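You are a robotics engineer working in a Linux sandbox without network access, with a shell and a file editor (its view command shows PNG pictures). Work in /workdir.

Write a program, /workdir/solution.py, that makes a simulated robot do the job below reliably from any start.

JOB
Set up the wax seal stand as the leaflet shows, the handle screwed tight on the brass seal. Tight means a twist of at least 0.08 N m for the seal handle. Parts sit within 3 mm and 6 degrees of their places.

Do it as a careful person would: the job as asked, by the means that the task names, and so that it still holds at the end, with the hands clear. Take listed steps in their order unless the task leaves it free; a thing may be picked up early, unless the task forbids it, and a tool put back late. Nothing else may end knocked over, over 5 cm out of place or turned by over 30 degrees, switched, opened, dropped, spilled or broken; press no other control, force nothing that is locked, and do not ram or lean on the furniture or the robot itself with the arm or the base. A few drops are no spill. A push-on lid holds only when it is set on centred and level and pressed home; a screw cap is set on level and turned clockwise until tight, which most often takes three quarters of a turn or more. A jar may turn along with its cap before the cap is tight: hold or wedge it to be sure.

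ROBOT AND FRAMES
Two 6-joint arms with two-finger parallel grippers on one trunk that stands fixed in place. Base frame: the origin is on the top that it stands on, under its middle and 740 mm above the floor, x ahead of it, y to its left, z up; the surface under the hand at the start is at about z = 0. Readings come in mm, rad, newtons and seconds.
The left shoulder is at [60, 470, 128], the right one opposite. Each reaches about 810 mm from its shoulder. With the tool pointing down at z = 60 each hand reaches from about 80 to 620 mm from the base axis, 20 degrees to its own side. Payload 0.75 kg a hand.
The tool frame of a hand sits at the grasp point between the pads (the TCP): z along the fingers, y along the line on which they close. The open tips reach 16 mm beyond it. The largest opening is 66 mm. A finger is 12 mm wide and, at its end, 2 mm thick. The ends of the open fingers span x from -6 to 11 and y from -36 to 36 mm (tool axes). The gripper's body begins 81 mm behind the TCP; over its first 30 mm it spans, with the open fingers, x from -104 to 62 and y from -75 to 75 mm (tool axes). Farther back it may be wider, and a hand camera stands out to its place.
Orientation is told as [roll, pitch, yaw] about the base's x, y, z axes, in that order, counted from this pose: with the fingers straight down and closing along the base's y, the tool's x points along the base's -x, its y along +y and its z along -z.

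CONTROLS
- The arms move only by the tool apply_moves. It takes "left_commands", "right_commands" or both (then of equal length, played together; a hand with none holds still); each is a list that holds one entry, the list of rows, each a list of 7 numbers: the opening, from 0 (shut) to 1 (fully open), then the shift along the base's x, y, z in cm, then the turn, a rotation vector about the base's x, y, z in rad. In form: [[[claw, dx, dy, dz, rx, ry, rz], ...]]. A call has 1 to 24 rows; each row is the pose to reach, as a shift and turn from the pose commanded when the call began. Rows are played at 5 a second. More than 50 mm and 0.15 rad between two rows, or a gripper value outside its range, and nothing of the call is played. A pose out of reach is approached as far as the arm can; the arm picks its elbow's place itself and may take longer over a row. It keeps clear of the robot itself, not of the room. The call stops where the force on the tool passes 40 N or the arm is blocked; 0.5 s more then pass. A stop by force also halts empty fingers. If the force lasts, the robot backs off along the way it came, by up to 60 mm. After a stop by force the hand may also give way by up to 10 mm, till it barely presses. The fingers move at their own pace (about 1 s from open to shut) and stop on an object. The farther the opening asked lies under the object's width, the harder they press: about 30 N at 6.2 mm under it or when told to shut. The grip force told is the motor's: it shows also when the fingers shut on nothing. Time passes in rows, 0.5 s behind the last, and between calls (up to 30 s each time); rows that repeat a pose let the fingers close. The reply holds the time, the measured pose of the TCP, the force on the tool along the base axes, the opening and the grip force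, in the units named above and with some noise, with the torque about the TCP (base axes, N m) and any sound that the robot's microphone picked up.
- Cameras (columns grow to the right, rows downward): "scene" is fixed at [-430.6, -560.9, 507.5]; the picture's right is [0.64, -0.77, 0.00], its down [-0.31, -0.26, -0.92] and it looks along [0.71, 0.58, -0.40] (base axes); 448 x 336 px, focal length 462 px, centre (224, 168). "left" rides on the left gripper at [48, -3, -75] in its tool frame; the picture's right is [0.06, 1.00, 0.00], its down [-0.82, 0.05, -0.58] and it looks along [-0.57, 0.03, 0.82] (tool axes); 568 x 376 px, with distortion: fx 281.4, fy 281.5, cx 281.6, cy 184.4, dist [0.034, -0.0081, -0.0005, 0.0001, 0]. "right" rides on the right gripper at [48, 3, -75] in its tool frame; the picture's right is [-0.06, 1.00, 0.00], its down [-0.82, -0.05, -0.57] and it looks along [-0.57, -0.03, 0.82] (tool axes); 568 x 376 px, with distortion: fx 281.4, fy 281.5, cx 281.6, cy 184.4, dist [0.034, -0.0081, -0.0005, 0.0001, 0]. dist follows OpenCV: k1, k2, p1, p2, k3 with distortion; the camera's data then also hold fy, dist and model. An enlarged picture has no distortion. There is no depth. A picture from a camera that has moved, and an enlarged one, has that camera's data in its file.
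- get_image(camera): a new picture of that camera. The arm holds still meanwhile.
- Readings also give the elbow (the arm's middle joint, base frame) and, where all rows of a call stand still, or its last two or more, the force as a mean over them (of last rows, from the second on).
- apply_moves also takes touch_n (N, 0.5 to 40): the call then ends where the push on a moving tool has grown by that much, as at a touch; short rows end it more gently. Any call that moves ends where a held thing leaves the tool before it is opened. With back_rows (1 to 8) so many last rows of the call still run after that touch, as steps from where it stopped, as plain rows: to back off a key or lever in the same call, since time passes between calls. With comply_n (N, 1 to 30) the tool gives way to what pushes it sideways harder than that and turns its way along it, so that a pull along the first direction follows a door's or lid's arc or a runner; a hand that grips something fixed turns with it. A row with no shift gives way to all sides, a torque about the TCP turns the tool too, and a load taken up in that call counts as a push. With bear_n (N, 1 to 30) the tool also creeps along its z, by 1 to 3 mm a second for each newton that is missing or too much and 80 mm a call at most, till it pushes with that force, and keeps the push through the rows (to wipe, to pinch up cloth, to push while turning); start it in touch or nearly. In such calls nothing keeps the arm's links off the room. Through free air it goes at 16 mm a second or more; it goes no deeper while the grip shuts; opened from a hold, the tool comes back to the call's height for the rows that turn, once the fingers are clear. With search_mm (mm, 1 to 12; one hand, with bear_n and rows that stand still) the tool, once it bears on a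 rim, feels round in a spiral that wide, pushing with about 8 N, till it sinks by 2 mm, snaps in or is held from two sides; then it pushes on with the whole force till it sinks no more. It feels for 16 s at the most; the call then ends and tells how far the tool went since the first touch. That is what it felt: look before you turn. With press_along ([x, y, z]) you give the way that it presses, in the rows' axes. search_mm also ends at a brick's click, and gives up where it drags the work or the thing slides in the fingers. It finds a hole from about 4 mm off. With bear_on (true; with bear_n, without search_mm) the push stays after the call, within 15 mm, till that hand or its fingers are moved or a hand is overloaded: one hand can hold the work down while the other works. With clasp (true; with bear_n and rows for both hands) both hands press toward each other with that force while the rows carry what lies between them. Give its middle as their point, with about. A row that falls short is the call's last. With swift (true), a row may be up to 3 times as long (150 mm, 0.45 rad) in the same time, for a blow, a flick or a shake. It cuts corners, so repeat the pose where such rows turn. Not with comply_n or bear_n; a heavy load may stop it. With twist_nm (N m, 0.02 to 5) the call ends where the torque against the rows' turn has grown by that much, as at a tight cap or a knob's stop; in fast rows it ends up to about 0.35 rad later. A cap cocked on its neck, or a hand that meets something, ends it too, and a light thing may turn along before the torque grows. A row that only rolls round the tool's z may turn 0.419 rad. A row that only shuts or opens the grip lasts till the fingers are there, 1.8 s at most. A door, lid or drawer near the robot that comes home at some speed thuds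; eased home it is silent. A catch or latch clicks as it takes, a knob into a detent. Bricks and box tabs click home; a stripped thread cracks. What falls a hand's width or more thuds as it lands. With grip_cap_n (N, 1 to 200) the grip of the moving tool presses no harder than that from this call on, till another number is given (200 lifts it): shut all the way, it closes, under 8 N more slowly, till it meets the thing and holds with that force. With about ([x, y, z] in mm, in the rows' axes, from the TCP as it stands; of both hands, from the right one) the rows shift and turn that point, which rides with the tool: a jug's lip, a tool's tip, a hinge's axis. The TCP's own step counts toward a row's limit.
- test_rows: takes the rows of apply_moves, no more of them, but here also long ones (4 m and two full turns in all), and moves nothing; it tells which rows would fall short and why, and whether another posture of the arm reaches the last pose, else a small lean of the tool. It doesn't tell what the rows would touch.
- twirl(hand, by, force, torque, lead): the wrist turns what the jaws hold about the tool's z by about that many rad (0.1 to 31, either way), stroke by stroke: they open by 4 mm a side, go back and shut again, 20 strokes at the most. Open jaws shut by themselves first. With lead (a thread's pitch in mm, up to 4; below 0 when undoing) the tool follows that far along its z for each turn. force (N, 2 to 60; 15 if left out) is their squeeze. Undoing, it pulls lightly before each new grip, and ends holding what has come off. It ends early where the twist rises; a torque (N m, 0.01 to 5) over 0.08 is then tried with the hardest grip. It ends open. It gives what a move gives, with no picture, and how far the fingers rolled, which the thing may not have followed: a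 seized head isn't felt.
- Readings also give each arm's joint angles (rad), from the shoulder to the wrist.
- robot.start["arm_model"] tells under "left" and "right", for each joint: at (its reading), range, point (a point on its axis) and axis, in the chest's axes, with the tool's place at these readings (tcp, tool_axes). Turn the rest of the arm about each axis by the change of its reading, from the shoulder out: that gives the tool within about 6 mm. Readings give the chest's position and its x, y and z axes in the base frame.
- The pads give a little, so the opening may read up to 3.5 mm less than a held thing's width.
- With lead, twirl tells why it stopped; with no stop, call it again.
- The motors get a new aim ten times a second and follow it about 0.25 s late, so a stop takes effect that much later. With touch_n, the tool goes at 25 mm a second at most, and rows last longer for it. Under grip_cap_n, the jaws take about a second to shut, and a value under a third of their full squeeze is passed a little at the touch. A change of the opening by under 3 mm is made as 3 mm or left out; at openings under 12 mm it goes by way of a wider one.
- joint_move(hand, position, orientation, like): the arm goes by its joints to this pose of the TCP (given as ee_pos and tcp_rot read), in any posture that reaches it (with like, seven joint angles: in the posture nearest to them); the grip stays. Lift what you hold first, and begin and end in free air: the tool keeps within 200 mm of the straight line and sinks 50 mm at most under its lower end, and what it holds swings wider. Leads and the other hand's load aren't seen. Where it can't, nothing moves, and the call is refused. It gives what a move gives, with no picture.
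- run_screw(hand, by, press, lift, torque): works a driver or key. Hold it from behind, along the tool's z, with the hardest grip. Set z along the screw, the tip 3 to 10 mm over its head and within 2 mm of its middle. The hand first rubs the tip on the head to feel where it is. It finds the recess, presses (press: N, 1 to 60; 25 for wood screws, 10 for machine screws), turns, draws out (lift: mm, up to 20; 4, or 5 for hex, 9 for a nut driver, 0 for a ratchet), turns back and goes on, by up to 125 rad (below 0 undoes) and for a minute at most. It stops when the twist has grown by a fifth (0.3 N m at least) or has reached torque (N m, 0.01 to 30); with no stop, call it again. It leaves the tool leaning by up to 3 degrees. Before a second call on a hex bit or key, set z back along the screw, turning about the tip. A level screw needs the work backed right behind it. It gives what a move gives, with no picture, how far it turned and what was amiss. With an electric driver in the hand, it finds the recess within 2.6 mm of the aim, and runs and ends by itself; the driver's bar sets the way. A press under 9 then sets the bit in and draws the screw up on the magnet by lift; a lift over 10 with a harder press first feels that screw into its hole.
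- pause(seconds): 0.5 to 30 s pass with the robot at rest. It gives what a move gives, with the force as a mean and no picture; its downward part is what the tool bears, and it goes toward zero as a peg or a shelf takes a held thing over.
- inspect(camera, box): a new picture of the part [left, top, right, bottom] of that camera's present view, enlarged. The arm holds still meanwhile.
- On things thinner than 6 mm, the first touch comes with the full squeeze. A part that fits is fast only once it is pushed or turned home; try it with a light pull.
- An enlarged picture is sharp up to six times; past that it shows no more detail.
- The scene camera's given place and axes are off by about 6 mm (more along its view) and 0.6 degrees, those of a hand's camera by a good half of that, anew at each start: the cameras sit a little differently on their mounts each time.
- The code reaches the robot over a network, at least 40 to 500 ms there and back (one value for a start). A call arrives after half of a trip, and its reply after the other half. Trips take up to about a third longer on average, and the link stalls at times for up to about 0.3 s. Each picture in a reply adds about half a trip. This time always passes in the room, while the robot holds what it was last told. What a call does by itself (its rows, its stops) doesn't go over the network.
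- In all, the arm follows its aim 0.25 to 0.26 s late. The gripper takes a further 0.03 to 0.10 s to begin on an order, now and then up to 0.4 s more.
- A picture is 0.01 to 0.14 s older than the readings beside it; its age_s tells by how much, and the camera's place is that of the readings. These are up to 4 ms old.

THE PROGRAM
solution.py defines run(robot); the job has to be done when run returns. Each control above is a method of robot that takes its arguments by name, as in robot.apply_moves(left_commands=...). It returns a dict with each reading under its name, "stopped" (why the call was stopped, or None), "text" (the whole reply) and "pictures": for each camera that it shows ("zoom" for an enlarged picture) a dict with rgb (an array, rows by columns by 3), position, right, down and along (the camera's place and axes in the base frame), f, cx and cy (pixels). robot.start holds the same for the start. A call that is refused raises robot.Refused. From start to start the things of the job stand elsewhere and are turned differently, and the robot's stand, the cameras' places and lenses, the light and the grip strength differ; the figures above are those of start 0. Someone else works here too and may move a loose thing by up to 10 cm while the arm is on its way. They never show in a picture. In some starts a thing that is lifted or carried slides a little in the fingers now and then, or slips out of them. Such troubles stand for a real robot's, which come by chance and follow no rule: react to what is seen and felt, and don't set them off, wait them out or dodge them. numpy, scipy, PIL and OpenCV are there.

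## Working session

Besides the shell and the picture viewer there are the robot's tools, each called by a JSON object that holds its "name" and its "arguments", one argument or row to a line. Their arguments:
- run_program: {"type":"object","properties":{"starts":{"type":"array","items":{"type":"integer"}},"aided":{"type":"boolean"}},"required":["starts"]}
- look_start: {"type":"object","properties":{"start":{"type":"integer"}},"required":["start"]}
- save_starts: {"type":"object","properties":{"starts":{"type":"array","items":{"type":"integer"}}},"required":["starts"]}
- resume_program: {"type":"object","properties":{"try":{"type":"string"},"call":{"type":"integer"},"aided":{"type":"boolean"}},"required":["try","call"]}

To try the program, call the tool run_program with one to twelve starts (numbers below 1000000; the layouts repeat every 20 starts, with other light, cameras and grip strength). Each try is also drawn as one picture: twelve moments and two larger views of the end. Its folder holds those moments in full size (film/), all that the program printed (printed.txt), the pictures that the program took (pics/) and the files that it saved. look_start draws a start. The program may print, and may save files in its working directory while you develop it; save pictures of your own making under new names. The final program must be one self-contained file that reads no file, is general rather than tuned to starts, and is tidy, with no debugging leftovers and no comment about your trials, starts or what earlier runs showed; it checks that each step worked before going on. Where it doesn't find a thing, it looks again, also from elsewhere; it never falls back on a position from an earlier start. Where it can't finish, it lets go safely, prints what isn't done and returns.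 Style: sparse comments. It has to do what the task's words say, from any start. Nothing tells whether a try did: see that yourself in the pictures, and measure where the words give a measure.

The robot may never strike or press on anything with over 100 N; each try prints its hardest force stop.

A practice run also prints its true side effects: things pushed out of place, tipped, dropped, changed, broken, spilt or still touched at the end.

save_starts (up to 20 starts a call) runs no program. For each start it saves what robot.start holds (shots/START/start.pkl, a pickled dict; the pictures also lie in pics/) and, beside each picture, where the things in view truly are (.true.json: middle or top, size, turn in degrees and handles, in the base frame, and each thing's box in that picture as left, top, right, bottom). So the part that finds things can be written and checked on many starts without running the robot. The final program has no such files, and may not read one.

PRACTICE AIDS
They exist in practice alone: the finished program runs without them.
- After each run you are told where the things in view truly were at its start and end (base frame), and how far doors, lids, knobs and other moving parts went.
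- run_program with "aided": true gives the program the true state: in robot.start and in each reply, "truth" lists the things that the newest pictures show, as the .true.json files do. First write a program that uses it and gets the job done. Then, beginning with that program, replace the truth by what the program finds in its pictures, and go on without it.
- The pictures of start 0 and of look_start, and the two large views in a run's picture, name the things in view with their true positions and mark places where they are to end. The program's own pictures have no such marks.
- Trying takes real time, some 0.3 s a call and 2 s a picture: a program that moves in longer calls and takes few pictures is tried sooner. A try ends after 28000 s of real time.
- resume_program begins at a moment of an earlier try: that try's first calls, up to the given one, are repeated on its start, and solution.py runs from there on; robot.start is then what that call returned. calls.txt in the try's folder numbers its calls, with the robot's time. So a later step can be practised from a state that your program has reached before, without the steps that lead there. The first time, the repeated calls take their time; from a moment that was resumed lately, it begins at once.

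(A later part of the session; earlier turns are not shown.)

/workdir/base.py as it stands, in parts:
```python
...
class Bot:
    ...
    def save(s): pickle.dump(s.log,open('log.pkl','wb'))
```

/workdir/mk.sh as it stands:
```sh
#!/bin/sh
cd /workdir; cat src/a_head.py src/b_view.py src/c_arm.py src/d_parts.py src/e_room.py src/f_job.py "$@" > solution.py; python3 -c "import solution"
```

{"name": "run_program", "arguments": {
  "starts": [177,178,179,180,181,182,183,184,185,186,187,188]
}}

```text
start 177: the program ran to its end; ended at 727 s after 469 calls; force stops 0; side effects: none; picture: runs/040_start177/film.png
truly, at the start (base frame, mm): tea light middle [338.0, 5.0, 14.0], turned 94.0 degrees; wax stove middle [294.0, -75.0, 35.0], turned -167.0 degrees; melting spoon middle [86.0, 197.0, 12.0], turned -17.0 degrees; brass seal middle [175.0, -152.0, 21.0], turned -17.0 degrees; seal handle middle [124.0, -187.0, 20.0], turned -61.0 degrees; wax seal stand leaflet middle [492.0, -61.0, 133.0], turned -89.0 degrees; marble stand middle [195.0, -25.0, 47.0], turned -90.0 degrees; wax seal board middle [215.0, -25.0, 10.0], turned -90.0 degrees; jute twine middle [530.0, -455.0, 37.0], turned 90.0 degrees
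truly, at the end (base frame, mm): tea light middle [195.0, -24.0, 30.0], turned 63.0 degrees; wax stove middle [195.0, -25.0, 50.0], turned 180.0 degrees; melting spoon middle [195.0, 19.0, 80.0], turned -90.0 degrees; brass seal middle [195.0, -92.0, 36.0], turned -2.0 degrees; seal handle middle [195.0, -92.0, 75.0], turned 167.0 degrees; jute twine middle [530.0, -455.0, 37.0], turned 90.0 degrees; envelope pack middle [520.0, 465.0, 10.0], turned -83.0 degrees; wax seal stand leaflet middle [492.0, -61.0, 133.0], turned -89.0 degrees; marble stand middle [195.0, -24.0, 47.0], turned -90.0 degrees; wax seal board middle [215.0, -25.0, 10.0], turned -90.0 degrees
Done.

start 178: the program ran to its end; ended at 636 s after 442 calls; force stops 0; side effects: none; picture: runs/040_start178/film.png
truly, at the start (base frame, mm): tea light middle [422.0, 127.0, 15.0], turned -105.0 degrees; wax stove middle [417.0, -291.0, 35.0], turned -27.0 degrees; melting spoon middle [256.0, 82.0, 15.0], turned -179.0 degrees; brass seal middle [291.0, -245.0, 21.0], turned 4.0 degrees; seal handle middle [287.0, -413.0, 12.0], turned -138.0 degrees; marble stand middle [295.0, -75.0, 47.0], turned -90.0 degrees; wax seal board middle [315.0, -75.0, 10.0], turned -90.0 degrees; wax seal stand leaflet middle [575.0, -127.0, 133.0], turned -91.0 degrees
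truly, at the end (base frame, mm): tea light middle [295.0, -75.0, 30.0], turned -139.0 degrees; wax stove middle [295.0, -75.0, 50.0], turned 0.0 degrees; melting spoon middle [295.0, -31.0, 80.0], turned -90.0 degrees; brass seal middle [295.0, -143.0, 36.0], turned -2.0 degrees; seal handle middle [295.0, -143.0, 75.0], turned -124.0 degrees; jute twine middle [630.0, -505.0, 37.0], turned 90.0 degrees; envelope pack middle [620.0, 415.0, 10.0], turned -83.0 degrees; marble stand middle [295.0, -75.0, 47.0], turned -90.0 degrees; wax seal stand leaflet middle [575.0, -127.0, 133.0], turned -91.0 degrees; wax seal board middle [315.0, -75.0, 10.0], turned -90.0 degrees
Done.

start 179: the program ran to its end; ended at 742 s after 476 calls; force stops 0; side effects: none; picture: runs/040_start179/film.png
truly, at the start (base frame, mm): tea light middle [374.0, 1.0, 15.0], turned 173.0 degrees; wax stove middle [272.0, -212.0, 35.0], turned -146.0 degrees; melting spoon middle [215.0, 223.0, 15.0], turned 165.0 degrees; brass seal middle [147.0, -163.0, 21.0], turned 147.0 degrees; seal handle middle [365.0, -271.0, 20.0], turned -166.0 degrees; marble stand middle [245.0, -25.0, 47.0], turned -90.0 degrees; wax seal board middle [265.0, -25.0, 10.0], turned -90.0 degrees; wax seal stand leaflet middle [553.0, -113.0, 133.0], turned -91.0 degrees; jute twine middle [580.0, -455.0, 37.0], turned 90.0 degrees
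truly, at the end (base frame, mm): tea light middle [245.0, -25.0, 30.0], turned 165.0 degrees; wax stove middle [245.0, -26.0, 50.0], turned -90.0 degrees; melting spoon middle [245.0, 18.0, 80.0], turned -90.0 degrees; brass seal middle [245.0, -93.0, 36.0], turned 178.0 degrees; seal handle middle [245.0, -93.0, 75.0], turned 30.0 degrees; jute twine middle [580.0, -455.0, 37.0], turned 90.0 degrees; envelope pack middle [570.0, 465.0, 10.0], turned -83.0 degrees; wax seal stand leaflet middle [553.0, -113.0, 133.0], turned -91.0 degrees; marble stand middle [245.0, -25.0, 47.0], turned -90.0 degrees; wax seal board middle [265.0, -25.0, 10.0], turned -90.0 degrees
Done.

start 180: the program ran to its end; ended at 136 s after 63 calls; force stops 0; side effects: none; picture: runs/040_start180/film.png
truly, at the start (base frame, mm): tea light middle [281.0, -31.0, 15.0], turned 124.0 degrees; wax stove middle [317.0, -195.0, 35.0], turned -108.0 degrees; melting spoon middle [261.0, 191.0, 11.0], turned 158.0 degrees; brass seal middle [103.0, -192.0, 21.0], turned 160.0 degrees; seal handle middle [158.0, -219.0, 20.0], turned 135.0 degrees; marble stand middle [195.0, -75.0, 47.0], turned -90.0 degrees; wax seal board middle [215.0, -75.0, 10.0], turned -90.0 degrees; wax seal stand leaflet middle [481.0, -130.0, 133.0], turned -92.0 degrees; jute twine middle [530.0, -505.0, 37.0], turned 90.0 degrees
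truly, at the end (base frame, mm): tea light middle [281.0, -31.0, 15.0], turned 124.0 degrees; wax stove middle [317.0, -195.0, 35.0], turned -108.0 degrees; melting spoon middle [261.0, 191.0, 11.0], turned 158.0 degrees; brass seal middle [103.0, -192.0, 21.0], turned 160.0 degrees; seal handle middle [158.0, -219.0, 20.0], turned 135.0 degrees; jute twine middle [530.0, -505.0, 37.0], turned 90.0 degrees; wax seal stand leaflet middle [481.0, -130.0, 133.0], turned -92.0 degrees; marble stand middle [195.0, -75.0, 47.0], turned -90.0 degrees; wax seal board middle [215.0, -75.0, 10.0], turned -90.0 degrees
Stopped: a pose is out of reach.
Not done: the tea light is not in its place; the stove is not in its place; the spoon is not in its place; the seal is not in its place; the handle is not in its place; the handle is not screwed tight.

start 181: the program ran to its end; ended at 718 s after 476 calls; force stops 0; side effects: none; picture: runs/040_start181/film.png
truly, at the start (base frame, mm): tea light middle [334.0, 185.0, 15.0], turned -46.0 degrees; wax stove middle [357.0, 35.0, 35.0], turned -45.0 degrees; melting spoon middle [170.0, 222.0, 14.0], turned 7.0 degrees; brass seal middle [132.0, -231.0, 17.0], turned -123.0 degrees; seal handle middle [226.0, -133.0, 20.0], turned -179.0 degrees; wax seal stand leaflet middle [526.0, -28.0, 133.0], turned -89.0 degrees; marble stand middle [245.0, 25.0, 47.0], turned -90.0 degrees; wax seal board middle [265.0, 25.0, 10.0], turned -90.0 degrees; jute twine middle [580.0, -405.0, 37.0], turned 90.0 degrees
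truly, at the end (base frame, mm): tea light middle [245.0, 25.0, 30.0], turned -86.0 degrees; wax stove middle [245.0, 24.0, 50.0], turned -90.0 degrees; melting spoon middle [245.0, 68.0, 80.0], turned -90.0 degrees; brass seal middle [245.0, -43.0, 36.0], turned 178.0 degrees; seal handle middle [245.0, -43.0, 75.0], turned 103.0 degrees; jute twine middle [580.0, -405.0, 37.0], turned 90.0 degrees; envelope pack middle [570.0, 515.0, 10.0], turned -83.0 degrees; marble stand middle [245.0, 25.0, 47.0], turned -90.0 degrees; wax seal board middle [265.0, 25.0, 10.0], turned -90.0 degrees; wax seal stand leaflet middle [526.0, -28.0, 133.0], turned -89.0 degrees
Done.

start 182: the program ran to its end; ended at 748 s after 508 calls; force stops 0; side effects: none; picture: runs/040_start182/film.png
truly, at the start (base frame, mm): tea light middle [306.0, 90.0, 15.0], turned 148.0 degrees; wax stove middle [301.0, -110.0, 35.0], turned 121.0 degrees; melting spoon middle [155.0, 246.0, 15.0], turned 25.0 degrees; brass seal middle [107.0, -220.0, 21.0], turned 28.0 degrees; seal handle middle [276.0, -206.0, 20.0], turned 94.0 degrees; wax seal stand leaflet middle [484.0, 8.0, 133.0], turned -94.0 degrees; marble stand middle [195.0, 25.0, 47.0], turned -90.0 degrees; wax seal board middle [215.0, 25.0, 10.0], turned -90.0 degrees
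truly, at the end (base frame, mm): tea light middle [194.0, 25.0, 30.0], turned 142.0 degrees; wax stove middle [195.0, 25.0, 50.0], turned -180.0 degrees; melting spoon middle [195.0, 69.0, 80.0], turned -90.0 degrees; brass seal middle [195.0, -43.0, 36.0], turned -2.0 degrees; seal handle middle [195.0, -43.0, 75.0], turned 148.0 degrees; jute twine middle [530.0, -405.0, 37.0], turned 90.0 degrees; envelope pack middle [520.0, 515.0, 10.0], turned -83.0 degrees; marble stand middle [195.0, 25.0, 47.0], turned -90.0 degrees; wax seal board middle [215.0, 25.0, 10.0], turned -90.0 degrees; wax seal stand leaflet middle [484.0, 8.0, 133.0], turned -94.0 degrees
Done.

start 183: the program ran to its end; ended at 750 s after 486 calls; force stops 0; side effects: none; picture: runs/040_start183/film.png
truly, at the start (base frame, mm): tea light middle [290.0, 8.0, 15.0], turned -75.0 degrees; wax stove middle [281.0, -138.0, 35.0], turned 162.0 degrees; melting spoon middle [241.0, 253.0, 15.0], turned 14.0 degrees; seal handle middle [300.0, -233.0, 17.0], turned -90.0 degrees; wax seal stand leaflet middle [480.0, 91.0, 133.0], turned -86.0 degrees; marble stand middle [195.0, 25.0, 47.0], turned -90.0 degrees; wax seal board middle [215.0, 25.0, 10.0], turned -90.0 degrees; jute twine middle [530.0, -405.0, 37.0], turned 90.0 degrees
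truly, at the end (base frame, mm): tea light middle [195.0, 24.0, 30.0], turned -76.0 degrees; wax stove middle [195.0, 24.0, 50.0], turned 179.0 degrees; melting spoon middle [195.0, 68.0, 80.0], turned -90.0 degrees; brass seal middle [195.0, -43.0, 36.0], turned 178.0 degrees; seal handle middle [195.0, -43.0, 75.0], turned -144.0 degrees; jute twine middle [530.0, -405.0, 37.0], turned 90.0 degrees; envelope pack middle [520.0, 515.0, 10.0], turned -83.0 degrees; wax seal stand leaflet middle [480.0, 91.0, 133.0], turned -86.0 degrees; marble stand middle [195.0, 25.0, 47.0], turned -90.0 degrees
Done.

start 184: the program ran to its end; ended at 774 s after 443 calls; force stops 0; side effects: none; picture: runs/040_start184/film.png
truly, at the start (base frame, mm): tea light middle [256.0, 159.0, 15.0], turned -71.0 degrees; wax stove middle [357.0, -197.0, 35.0], turned 124.0 degrees; melting spoon middle [140.0, 169.0, 12.0], turned -74.0 degrees; brass seal middle [151.0, -242.0, 21.0], turned 65.0 degrees; seal handle middle [161.0, -193.0, 19.0], turned -178.0 degrees; wax seal stand leaflet middle [524.0, 42.0, 133.0], turned -87.0 degrees; marble stand middle [245.0, -25.0, 47.0], turned -90.0 degrees; wax seal board middle [265.0, -25.0, 10.0], turned -90.0 degrees
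truly, at the end (base frame, mm): tea light middle [245.0, -25.0, 30.0], turned -72.0 degrees; wax stove middle [245.0, -25.0, 50.0], turned 180.0 degrees; melting spoon middle [245.0, 18.0, 80.0], turned -90.0 degrees; brass seal middle [245.0, -93.0, 36.0], turned 88.0 degrees; seal handle middle [245.0, -93.0, 75.0], turned 154.0 degrees; jute twine middle [580.0, -455.0, 37.0], turned 90.0 degrees; envelope pack middle [570.0, 465.0, 10.0], turned -83.0 degrees; wax seal stand leaflet middle [524.0, 42.0, 133.0], turned -87.0 degrees; marble stand middle [245.0, -25.0, 47.0], turned -90.0 degrees; wax seal board middle [265.0, -25.0, 10.0], turned -90.0 degrees
Done.

start 185: the program ran to its end; ended at 875 s after 611 calls; force stops 0; side effects: none; picture: runs/040_start185/film.png
truly, at the start (base frame, mm): tea light middle [327.0, 71.0, 15.0], turned 165.0 degrees; wax stove middle [359.0, -58.0, 35.0], turned 161.0 degrees; melting spoon middle [198.0, 142.0, 15.0], turned 180.0 degrees; brass seal middle [232.0, -211.0, 21.0], turned -25.0 degrees; seal handle middle [285.0, -343.0, 17.0], turned -84.0 degrees; marble stand middle [245.0, -75.0, 47.0], turned -90.0 degrees; wax seal board middle [265.0, -75.0, 10.0], turned -90.0 degrees; wax seal stand leaflet middle [541.0, -165.0, 133.0], turned -97.0 degrees
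truly, at the end (base frame, mm): tea light middle [245.0, -75.0, 30.0], turned 163.0 degrees; wax stove middle [245.0, -76.0, 50.0], turned 180.0 degrees; melting spoon middle [245.0, -32.0, 80.0], turned -90.0 degrees; brass seal middle [245.0, -143.0, 36.0], turned -2.0 degrees; seal handle middle [245.0, -143.0, 75.0], turned 11.0 degrees; jute twine middle [580.0, -505.0, 37.0], turned 90.0 degrees; envelope pack middle [570.0, 415.0, 10.0], turned -83.0 degrees; wax seal stand leaflet middle [541.0, -165.0, 133.0], turned -97.0 degrees; marble stand middle [245.0, -75.0, 47.0], turned -90.0 degrees; wax seal board middle [265.0, -75.0, 10.0], turned -90.0 degrees
Done.

start 186: the program ran to its end; ended at 599 s after 438 calls; force stops 0; side effects: none; picture: runs/040_start186/film.png
truly, at the start (base frame, mm): tea light middle [344.0, 138.0, 15.0], turned 166.0 degrees; wax stove middle [367.0, 25.0, 35.0], turned -9.0 degrees; melting spoon middle [265.0, 290.0, 11.0], turned 161.0 degrees; brass seal middle [152.0, 124.0, 21.0], turned 175.0 degrees; seal handle middle [176.0, -10.0, 20.0], turned 67.0 degrees; jute twine middle [580.0, -405.0, 37.0], turned 90.0 degrees; marble stand middle [245.0, 25.0, 47.0], turned -90.0 degrees; wax seal board middle [265.0, 25.0, 10.0], turned -90.0 degrees; wax seal stand leaflet middle [521.0, -5.0, 133.0], turned -92.0 degrees
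truly, at the end (base frame, mm): tea light middle [245.0, 25.0, 30.0], turned 165.0 degrees; wax stove middle [245.0, 25.0, 50.0], turned 0.0 degrees; melting spoon middle [245.0, 69.0, 80.0], turned -90.0 degrees; brass seal middle [245.0, -43.0, 36.0], turned -92.0 degrees; seal handle middle [245.0, -43.0, 75.0], turned -32.0 degrees; jute twine middle [580.0, -405.0, 37.0], turned 90.0 degrees; envelope pack middle [570.0, 515.0, 10.0], turned -83.0 degrees; marble stand middle [245.0, 25.0, 47.0], turned -90.0 degrees; wax seal board middle [265.0, 25.0, 10.0], turned -90.0 degrees
Done.

start 187: the program ran to its end; ended at 788 s after 469 calls; force stops 0; side effects: none; picture: runs/040_start187/film.png
truly, at the start (base frame, mm): tea light middle [265.0, 135.0, 15.0], turned 14.0 degrees; wax stove middle [310.0, 57.0, 35.0], turned 27.0 degrees; melting spoon middle [106.0, 125.0, 15.0], turned -86.0 degrees; brass seal middle [124.0, -55.0, 21.0], turned 166.0 degrees; seal handle middle [105.0, -250.0, 19.0], turned 7.0 degrees; wax seal stand leaflet middle [505.0, 73.0, 133.0], turned -91.0 degrees; marble stand middle [195.0, -25.0, 47.0], turned -90.0 degrees; wax seal board middle [215.0, -25.0, 10.0], turned -90.0 degrees; jute twine middle [530.0, -455.0, 37.0], turned 90.0 degrees; envelope pack middle [520.0, 465.0, 10.0], turned -83.0 degrees
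truly, at the end (base frame, mm): tea light middle [195.0, -25.0, 30.0], turned 13.0 degrees; wax stove middle [195.0, -26.0, 50.0], turned 0.0 degrees; melting spoon middle [195.0, 18.0, 80.0], turned -90.0 degrees; brass seal middle [195.0, -93.0, 36.0], turned 88.0 degrees; seal handle middle [195.0, -93.0, 75.0], turned -40.0 degrees; jute twine middle [530.0, -455.0, 37.0], turned 90.0 degrees; envelope pack middle [520.0, 465.0, 10.0], turned -83.0 degrees; wax seal stand leaflet middle [505.0, 73.0, 133.0], turned -91.0 degrees; marble stand middle [195.0, -25.0, 47.0], turned -90.0 degrees
Done.

start 188: the program ran to its end; ended at 756 s after 488 calls; force stops 0; side effects: none; picture: runs/040_start188/film.png
truly, at the start (base frame, mm): tea light middle [211.0, 230.0, 15.0], turned -34.0 degrees; wax stove middle [295.0, 29.0, 35.0], turned -71.0 degrees; melting spoon middle [121.0, 265.0, 14.0], turned -84.0 degrees; brass seal middle [124.0, -45.0, 21.0], turned 139.0 degrees; seal handle middle [130.0, -195.0, 20.0], turned -64.0 degrees; marble stand middle [195.0, 25.0, 47.0], turned -90.0 degrees; wax seal board middle [215.0, 25.0, 10.0], turned -90.0 degrees; wax seal stand leaflet middle [481.0, 107.0, 133.0], turned -82.0 degrees; envelope pack middle [520.0, 515.0, 10.0], turned -83.0 degrees
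truly, at the end (base frame, mm): tea light middle [196.0, 25.0, 30.0], turned -36.0 degrees; wax stove middle [195.0, 25.0, 50.0], turned -90.0 degrees; melting spoon middle [195.0, 69.0, 80.0], turned -90.0 degrees; brass seal middle [195.0, -43.0, 36.0], turned 178.0 degrees; seal handle middle [195.0, -43.0, 75.0], turned 113.0 degrees; jute twine middle [530.0, -405.0, 37.0], turned 90.0 degrees; wax seal stand leaflet middle [481.0, 107.0, 133.0], turned -82.0 degrees; marble stand middle [195.0, 25.0, 47.0], turned -90.0 degrees; wax seal board middle [215.0, 25.0, 10.0], turned -90.0 degrees
Done.
```

```bash
cd /workdir && cut -c1-200 runs/040_start180/calls.txt; ls runs/040_start180 runs/040_start180/pics
```

```text
1 1.6 s apply_moves
2 4.3 s apply_moves
3 4.5 s get_image
4 7.6 s apply_moves
5 10.5 s apply_moves
6 10.7 s get_image
7 14.1 s apply_moves
8 17.3 s apply_moves
9 17.5 s get_image
10 23.0 s apply_moves
11 24.1 s apply_moves
12 24.3 s get_image
13 27.0 s apply_moves
14 27.2 s get_image
15 30.6 s apply_moves
16 31.8 s apply_moves
17 31.9 s get_image
18 36.7 s apply_moves
19 37.8 s apply_moves
20 40.3 s apply_moves
21 40.5 s get_image
22 45.6 s apply_moves
23 45.8 s get_image
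24 48.3 s apply_moves
25 48.5 s get_image
26 51.9 s apply_moves
27 52.1 s get_image
28 63.6 s apply_moves
29 65.2 s apply_moves
30 65.4 s get_image
31 67.3 s inspect
32 72.5 s apply_moves
33 75.2 s apply_moves
34 75.4 s get_image
35 76.1 s inspect
36 82.0 s apply_moves
37 86.1 s apply_moves
38 90.3 s apply_moves
39 94.8 s apply_moves
40 96.7 s apply_moves
41 96.8 s get_image
42 101.6 s apply_moves
43 105.3 s apply_moves
44 105.5 s get_image
45 109.3 s inspect
46 111.6 s apply_moves
47 112.8 s apply_moves
48 113.9 s apply_moves
49 115.2 s apply_moves
50 116.3 s apply_moves
51 117.4 s apply_moves
52 118.6 s apply_moves
53 119.7 s apply_moves
54 120.8 s apply_moves
55 121.9 s apply_moves
56 123.0 s apply_moves
57 124.1 s apply_moves
58 125.2 s apply_moves
59 126.4 s apply_moves
60 127.5 s apply_moves
61 128.6 s apply_moves
62 133.8 s apply_moves
63 135.7 s apply_moves
runs/040_start180:
calls.txt
film
film.png
pics
printed.txt
solution.py

runs/040_start180/pics:
000_left.json
000_left.png
000_right.json
000_right.png
000_scene.json
000_scene.png
003_left.json
003_left.png
007_right.json
007_right.png
011_left.json
011_left.png
015_left.json
015_left.png
017_left.json
017_left.png
021_left.json
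021_left.png
026_right.json
026_right.png
029_right.json
029_right.png
031_right.json
031_right.png
034_right.json
034_right.png
038_right.json
038_right.png
039_zoom.json
039_zoom.png
043_right.json
043_right.png
044_zoom.json
044_zoom.png
053_right.json
053_right.png
057_right.json
057_right.png
058_zoom.json
058_zoom.png
```

View /workdir/runs/040_start180/film.png

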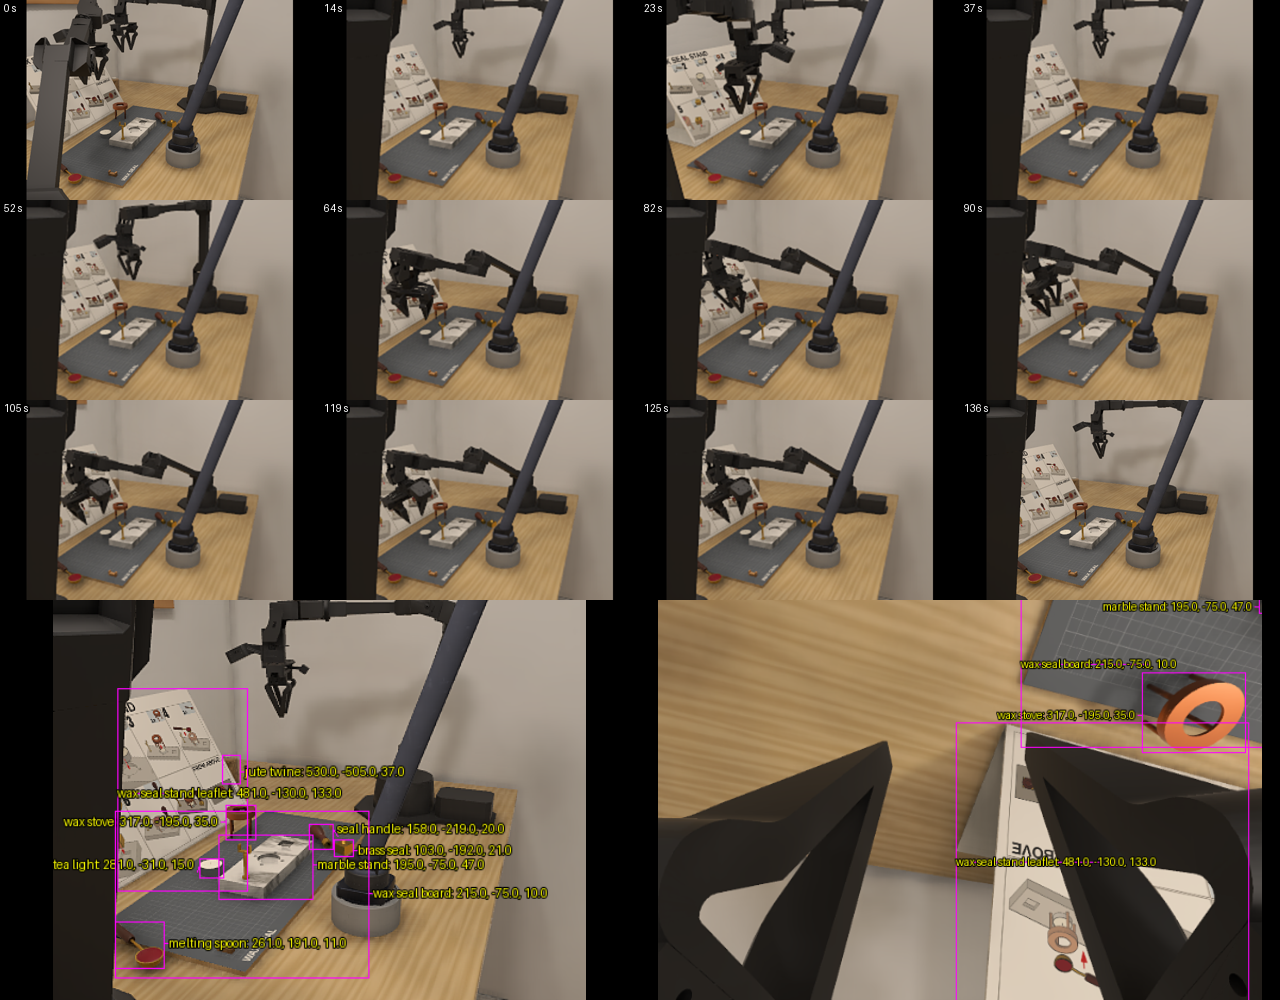

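```bash
cd /workdir && ./mk.sh src/z_log.py
```

```text
(no output)
```

{"name": "run_program", "arguments": {
  "starts": [180]
}}

```text
start 180: the program ran to its end; ended at 665 s after 438 calls; force stops 0; side effects: none; picture: runs/041_start180/film.png
truly, at the start (base frame, mm): tea light middle [281.0, -31.0, 15.0], turned 124.0 degrees; wax stove middle [317.0, -195.0, 35.0], turned -108.0 degrees; melting spoon middle [261.0, 191.0, 11.0], turned 158.0 degrees; brass seal middle [103.0, -192.0, 21.0], turned 160.0 degrees; seal handle middle [158.0, -219.0, 20.0], turned 135.0 degrees; marble stand middle [195.0, -75.0, 47.0], turned -90.0 degrees; wax seal board middle [215.0, -75.0, 10.0], turned -90.0 degrees; wax seal stand leaflet middle [481.0, -130.0, 133.0], turned -92.0 degrees; jute twine middle [530.0, -505.0, 37.0], turned 90.0 degrees
truly, at the end (base frame, mm): tea light middle [195.0, -74.0, 30.0], turned 121.0 degrees; wax stove middle [195.0, -75.0, 50.0], turned -90.0 degrees; melting spoon middle [195.0, -31.0, 80.0], turned -89.0 degrees; brass seal middle [195.0, -143.0, 36.0], turned 88.0 degrees; seal handle middle [195.0, -143.0, 75.0], turned 168.0 degrees; jute twine middle [530.0, -505.0, 37.0], turned 90.0 degrees; wax seal stand leaflet middle [481.0, -130.0, 133.0], turned -92.0 degrees; marble stand middle [195.0, -75.0, 47.0], turned -90.0 degrees; wax seal board middle [215.0, -75.0, 10.0], turned -90.0 degrees
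```

```bash
cd /workdir && head -70 runs/041_start180/log.txt | cut -c1-220; head -50 runs/041_start180/calls.txt | tr '\n' ';'; cat runs/040_start180/pics/057_right.json; sed -n 40,120p src/z_log.py
```

```text
   0  survey 
   9       refix [-1.3  -1.32 -1.52  0.03  0.25  0.07] resid [ 0.4  -0.42  0.26  0.09  0.09 -0.  ] sd [0.93 1.   0.51]
  14       refix [-0.2  -0.1  -0.93  0.29  0.14 -0.08] resid [-0.13  0.19 -0.09 -0.06 -0.02  0.03] sd [0.57 0.7  0.37]
  17       refix [-0.01 -0.26  1.98  0.02  0.21 -0.09] resid [-0.15  0.39 -0.2  -0.09 -0.04  0.01] sd [0.46 0.46 0.18]
  17   find_fingers -> True [ 2.06  2.55 -0.88] base [-195.66   72.32   -0.08] grey [1.07 1.   0.94]
  21       refix [ 1.64  0.86 -0.33  0.15  0.45 -0.17] resid [-0.41 -0.18 -0.2   0.04 -0.09  0.01] sd [1.18 0.57 0.45]
  23       refix [ 2.19 -1.94 -2.82 -0.15 -0.17  0.19] resid [-2.49 -1.16 -2.23  0.2  -0.56  0.05] sd [0.94 0.91 0.81]
  27   find_fingers -> True [ 2.29  0.37 -2.6 ] base [-190.01   74.95    0.17] grey [1. 1. 1.]
  27   leaflet [194.26 -49.97   0.  ] [-0. -0. -2.]
  27   find -> tea light [86.02 44.34  8.02] [0.  0.  1.4] 0.76
  27   find -> stove [ 122.29 -119.79    7.77] [  0.   -0.  -17.7] 0.74
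  27   find -> spoon [ 24.72 282.48  12.66] [ -1.3  -0.9 -22. ] 0.74
  27   find -> seal [ -91.69 -116.8     8.02] [ 0.  -0.  69.8] 0.79
  27   find -> handle [ -62.95 -121.58   19.5 ] [ 32.1  84.  -33.5] 0.64
  27  move tea light
  27   reach_for tea light
  27    plan -> tea light right grasp [83.03 44.25 29.23] [-179.9   -2.3    0. ] lean 0 goal [ 0.  0. 23.] [0. 0. 0.] True
  30        refix [ 0.22  0.08 -0.77 -0.1  -0.05 -0.03] resid [-0.04 -0.    0.03 -0.01 -0.    0.02] sd [0.23 0.25 0.18]
  31      follow handle 2 [ -58.92 -118.57   17.37] [ 36.6  80.4 -39. ] moved [-3.73 -3.05 -3.04 -2.32 -2.47  5.51] 0.72
  31     measure -> handle [ -58.92 -118.57   17.37] [ 36.6  80.4 -39. ] tilt 86 0.72
  31    notice -> True
  31    plan -> tea light right grasp [83.03 44.25 29.23] [-179.9   -2.3    0. ] lean 0 goal [ 0.  0. 23.] [0. 0. 0.] True
  34     find -> seal [-46.1   34.78  27.37] [  20.9    1.3 -169.6] 0.38
  35      follow handle 2 [ -60.46 -119.49   16.06] [ 33.1  79.2 -37. ] moved [-6.16 -4.62 -3.83 -4.05 -2.67  9.1 ] 0.69
  35     measure -> handle [ -60.46 -119.49   16.06] [ 33.1  79.2 -37. ] tilt 84 0.69
  39     find -> seal [-96.93 101.51   9.6 ] [-26.9   2.8 157.4] 0.42
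  40     follow tea light 3 [86.11 44.57  8.14] [0.  0.  3.6] moved [ 0.09  0.23  0.12 -0.02  0.02  2.14] 0.75
  40    measure -> tea light [86.11 44.57  8.14] [0.  0.  3.6] tilt 0 0.75
  40   take right tea light 
  41    grip -> 47 47.0
  42    straight -> err [-1.74 -0.53  3.86] F [1.  4.6 4.8] 
  43    straight -> err [ 2.01  0.26 -1.21] F [1.7 3.5 5.2] 
  44    straight -> err [-0.39 -0.02  0.44] F [2.5 3.9 5.7] 
  45    straight -> err [-0.27 -0.42 -0.94] F [3.3 4.2 4.5] 
  46    straight -> err [ 0.23  0.48 -1.17] F [-1.2 -1.1  1.2] 
  47    straight -> err [ 0.11 -0.01  0.66] F [-5.4 -9.  -4.7] 
  48    grip -> 0 36.7
  49    straight -> err [-0.93 -2.21 -4.61] F [-1.7 -3.1 -8.1] 
  51     gripped -> tea light* [ 0.17 -0.08  0.04 -0.15  2.31  0.35] 0.70
  51    check_hold -> tea light part [85.48 42.6  18.1 ] [-0.4 -2.1  3.2] stand [ 0.45  0.01 -0.  ] [-0. -0. -0.]
  51   seat right 
  55     gripped -> tea light [ 0.11 -0.   -0.09 -0.02  0.05  0.44] 0.67
  55    check_hold -> tea light part [ 1.43  0.67 54.94] [ 0.5 -0.4 -0.5] stand [ 0.22  0.28 -0.  ] [ 0. -0.  0.]
  56    straight -> err [-1.65 -0.38  0.55] F [0.4 1.  5.4] 
  57    straight -> err [-0.55 -0.47  0.55] F [1.1 3.7 4.5] 
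  59     gripped -> tea light [ 0.02 -0.01 -0.17 -0.03 -0.24 -0.38] 0.52
  59    check_hold -> tea light part [-0.16 -0.22 37.64] [0.1 0.2 0.8] stand [ 0.09  0.17 -0.  ] [ 0. -0.  0.]
  60    straight -> err [-0.13 -0.17  0.07] F [1.3 2.3 4.4] 
  61    straight -> err [ 0.12  0.22 -1.12] F [0.8 1.9 4.9] 
  62    straight -> err [-0.1  0.3  0.3] F [1.5 4.5 6.3] 
  64     gripped -> tea light [ 0.03  0.02  0.05  0.04 -1.34 -0.15] 0.53
  64    check_hold -> tea light part [ 0.06  0.64 26.4 ] [-0.1  1.2  0.2] stand [ 0.33  0.16 -0.  ] [ 0. -0. -0.]
  65    straight -> err [-0.31  0.94  0.3 ] F [ 6.1 12.9 -0.3] 
  65    let_go right
  66     grip -> 47 46.6
  67     straight -> err [-0.2  -0.9  -3.08] F [-1.9 -1.5 -8.1] 
  68     straight -> err [-0.02 -0.22  1.06] F [-1.3 -1.1 -8.7] 
  70       fit tea light moved [-0.23  0.41 -0.12 -0.14 -0.14  0.04] 0.58
  70   in_place -> True tea light miss [-0.23  0.41 -0.12 -0.14 -0.14  0.04]
  70  move stove
  70   reach_for stove
  70    plan -> stove right grasp [ 119.43 -118.89   53.77] [-177.8   27.7   -0. ] lean 0 goal [ 0.  0. 23.] [0. 0. 0.] True
  71    grip -> 66.0 65.7
  80     find -> handle [ -59.92 -120.99   17.17] [ 35.6  80.  -39. ] 0.56
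  81     follow stove 3 [ 122.26 -119.68    8.  ] [  0.    0.1 -18.1] moved [-0.03  0.11  0.23  0.01  0.07 -0.39] 0.79
  81    measure -> stove [ 122.26 -119.68    8.  ] [  0.    0.1 -18.1] tilt 0 0.79
  81   take right stove 
  82    grip -> 67 65.7
  83    straight -> err [-1.45  0.01 -0.44] F [3.2 1.5 5.8] 
  84    straight -> err [ 0.18 -1.08 -0.54] F [2.3 3.7 5.2] 
1 1.6 s apply_moves;2 4.3 s apply_moves;3 4.5 s get_image;4 7.6 s apply_moves;5 10.5 s apply_moves;6 10.7 s get_image;7 14.0 s apply_moves;8 17.2 s apply_moves;9 17.4 s get_image;10 22.9 s apply_moves;11 24.0 s apply_moves;12 24.2 s get_image;13 26.9 s apply_moves;14 27.1 s get_image;15 30.5 s apply_moves;16 31.6 s apply_moves;17 31.8 s get_image;18 36.6 s apply_moves;19 37.7 s apply_moves;20 40.1 s apply_moves;21 40.3 s get_image;22 45.4 s apply_moves;23 45.6 s get_image;24 48.0 s apply_moves;25 48.2 s get_image;26 51.7 s apply_moves;27 51.9 s get_image;28 62.5 s apply_moves;29 63.6 s apply_moves;30 63.8 s get_image;31 64.4 s inspect;32 68.7 s apply_moves;33 69.8 s apply_moves;34 70.0 s get_image;35 72.1 s inspect;36 78.1 s apply_moves;37 81.7 s apply_moves;38 83.5 s apply_moves;39 83.8 s get_image;40 85.8 s inspect;41 87.4 s apply_moves;42 89.1 s apply_moves;43 90.4 s apply_moves;44 91.5 s apply_moves;45 92.6 s apply_moves;46 93.7 s apply_moves;47 94.8 s apply_moves;48 96.3 s apply_moves;49 97.8 s apply_moves;50 98.0 s get_image;{"position": [337.8, 10.6, 168.7], "right": [-0.3808, -0.8897, 0.252], "down": [-0.7241, 0.4563, 0.5171], "along": [-0.575, 0.0145, -0.818], "f": 281.4, "cx": 281.6, "cy": 184.4, "fy": 281.5, "dist": [0.034, -0.0081, -0.0005, 0.0001, 0], "model": "radial", "age_s": 0.1}    return r
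Arm.fix = _fix2
_follow0 = Arm.follow
def _follow1(a, path, *x, **k):
    q = a.q.copy(); lag = a.lag.copy(); r = _follow0(a, path, *x, **k)
    if VERB: L('      q', a.q, 'want', np.degrees(path[-1] - q), 'err', np.degrees(a.q - path[-1]), 'lag0', np.degrees(lag), 'play', np.degrees(a.play))
    return r
Arm.follow = _follow1
VERB = 0
wrap(Arm, 'fix', None, lambda r, a, v: None if v.fixed else 'NOT FIXED')
wrap(Arm, 'straight', None, lambda r, a, pose, *x, **k: 'err %s F %s %s' % (pose.to(a.tool())[:3], a.force, r or ''))
wrap(Arm, 'grip', None, lambda r, a, o, **k: '%s %.1f' % (o, a.width))
wrap(Arm, 'find_fingers', None, lambda r, a, v: '%s %s base %s grey %s' % (r, a.cal[12:15], a.cal[18:21], a.grey))
wrap(Part, 'find', None, lambda r, p, v, *a: '%s %s %.2f' % (p.name, P(r[0]), r[1]) if r[1] > .3 else None)
_fit = Part.follow
def _follow(p, views, guess, sd=LOOSE, *a, **k):
    r = _fit(p, views, guess, sd, *a, **k)
    if len(views) > 1 and not a and sd is LOOSE: L('follow', p.name, len(views), P(r[0]), 'moved', guess.to(r[0]) * [1, 1, 1, 57, 57, 57], '%.2f' % r[1])
    return r
Part.follow = _follow
def _part(j, a):
    return '%s part %s stand %s' % (j.held.name, P(a.tool() @ j.hold), P(j.stand))
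wrap(Job, 'check_hold', None, lambda r, j, a, *x, **k: _part(j, a))
wrap(Job, 'plan', None, lambda r, j, p, *a, **k: r and '%s %s grasp %s lean %.0f goal %s %s' % (p.name, r[0].side, P(j.places[p] @ r[1]), np.degrees(angle((j.places[p] @ r[1]).R[:, 2], -Z)), P(r[2]), r[3]))
wrap(Job, 'in_place', None, lambda r, j, a, p, g, y: '%s %s miss %s' % (r, p.name, g.to(j.places[p]) * [1, 1, 1, 57, 57, 57]))
_f2 = Shape.fit
def _fit2(p, views, guess, sd, *a, **k):
    r = _f2(p, views, guess, sd, *a, **k)
    if isinstance(p, Part) and sys._getframe(1).f_code.co_name in ('in_place', 'measure_handle'): L('   fit', p.name, 'moved', guess.to(r[0]) * [1, 1, 1, 57, 57, 57], '%.2f' % r[1])
    return r
Shape.fit = _fit2
wrap(Job, 'measure_handle', None, lambda r, j, a: '%.2f %s tool %s' % (r, P(j.places[HANDLE]), a.tool().p))
wrap(Arm, 'bears_twist', None, lambda r, a, least: '%s least %.3f twist %.2f q5 %.2f' % (r, least, a.twist, a.q[5]) if a.twist > .12 or r else None)
wrap(Arm, 'roll', None, lambda r, a, t, *x, **k: 'z %.1f twist %.2f q5 %.2f' % (a.tool().p[2], a.twist, a.q[5]))
wrap(Arm, 'bear_down', None, lambda r, a: '%s F %s' % (a.tool().p, a.force))
wrap(Part, 'measure', None, lambda r, p, v, g: '%s %s tilt %.0f %.2f' % (p.name, P(r[0]), np.degrees(tilt(r[0])), r[1]))
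_sr = spoon_roll
def spoon_roll(views):
    r = _sr(views); L('   roll %.1f %.2f' % (rotvec(r[0].R)[0] / DEG, r[1])); return r
wrap(Part, 'gripped', None, lambda r, p, v, g, f: '%s%s %s %.2f' % (p.name, '*' * f, g.to(r[0]) * [1, 1, 1, 57, 57, 57], r[1]))
_st = stove_turn
def stove_turn(views):
    r = _st(views)
    if abs(rotvec(r.R)[2]) > .01: L('   STOVE TURN %.0f' % (rotvec(r.R)[2] / DEG))
    return r
_fl = find_leaflet
def find_leaflet(views):
    r = _fl(views); L('leaflet', r is REAR or P(r.pose @ LEAFLET.pose.inv())); return r
wrap(Job, 'notice', None, lambda r, j, a, v: r or None)
for _n in 'survey search reach_for take seat let_go tighten empty_hands review set_down move leave'.split():
    if hasattr(Job, _n): wrap(Job, _n, lambda j, *a, **k: ' '.join(getattr(x, 'name', getattr(x, 'side', '')) for x in a))
class _Spy:
    def __init__(s, r): s._r = r; s.start = r.start; s.Refused = r.Refused
    def __getattr__(s, n):
        def f(**k):
            _calls[0] += 1
            r = getattr(s._r, n)(**k)
            extra = {a: b for a, b in k.items() if 'commands' not in a and a not in ('camera', 'box')}
            if r.get('stopped') or 'ound' in r.get('text', ''): L('CALL', n, extra, r.get('stopped'), '|', ' '.join(l for l in r['text'].splitlines() if not l.startswith(('left_', 'right_', 'chest', 'time_s', 'left joints', 'right joints')))[:700])
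            return r
        return f
def BEFORE(job): pass
def run(robot):
    job = _job[0] = Job(_Spy(robot)); t0 = _time.process_time()
    try: BEFORE(job); job.work()
    except Exception as e:
        traceback.print_exc(file=_log); print('EXC', repr(e))
    try: job.leave()
    except Exception as e:
        traceback.print_exc(file=_log); print('EXC2', repr(e))
    if job.undone(): print(job.undone())
    L('UNDONE', job.undone())
    L('end cpu %.0f' % (_time.process_time() - t0), {p.name: P(q) for p, q in job.places.items()})
    pickle.dump(dict(arms=[(a.cal, a.q, a.width) for a in job.arms], start={k: v for k, v in robot.start.items() if k != 'pictures'} | dict(pictures={s: robot.start['pictures'][s] for s in ('left', 'right')}), places={p.name: (q.p, q.R) for p, q in job.places.items()}, seated=[p.name for p in job.seated], held=job.held and job.held.name), open('state.pkl', 'wb'))
    pickle.dump([_pack(v) for v in _views], open('views.pkl', 'wb'))
    import resource; L('rss', resource.getrusage(resource.RUSAGE_SELF).ru_maxrss // 1024)
```

```bash
cd /workdir && python3 - <<'E'
from PIL import Image
fs=['038_right','039_zoom','043_right','044_zoom','053_right','057_right','058_zoom']
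ims=[Image.open('runs/040_start180/pics/%s.png'%f).convert('RGB').resize((426,282)) for f in fs]
W=Image.new('RGB',(426*3,282*3))
for i,im in enumerate(ims): W.paste(im,(426*(i%3),282*(i//3)))
W.save('m180.png')
E
```

```text
(no output)
```

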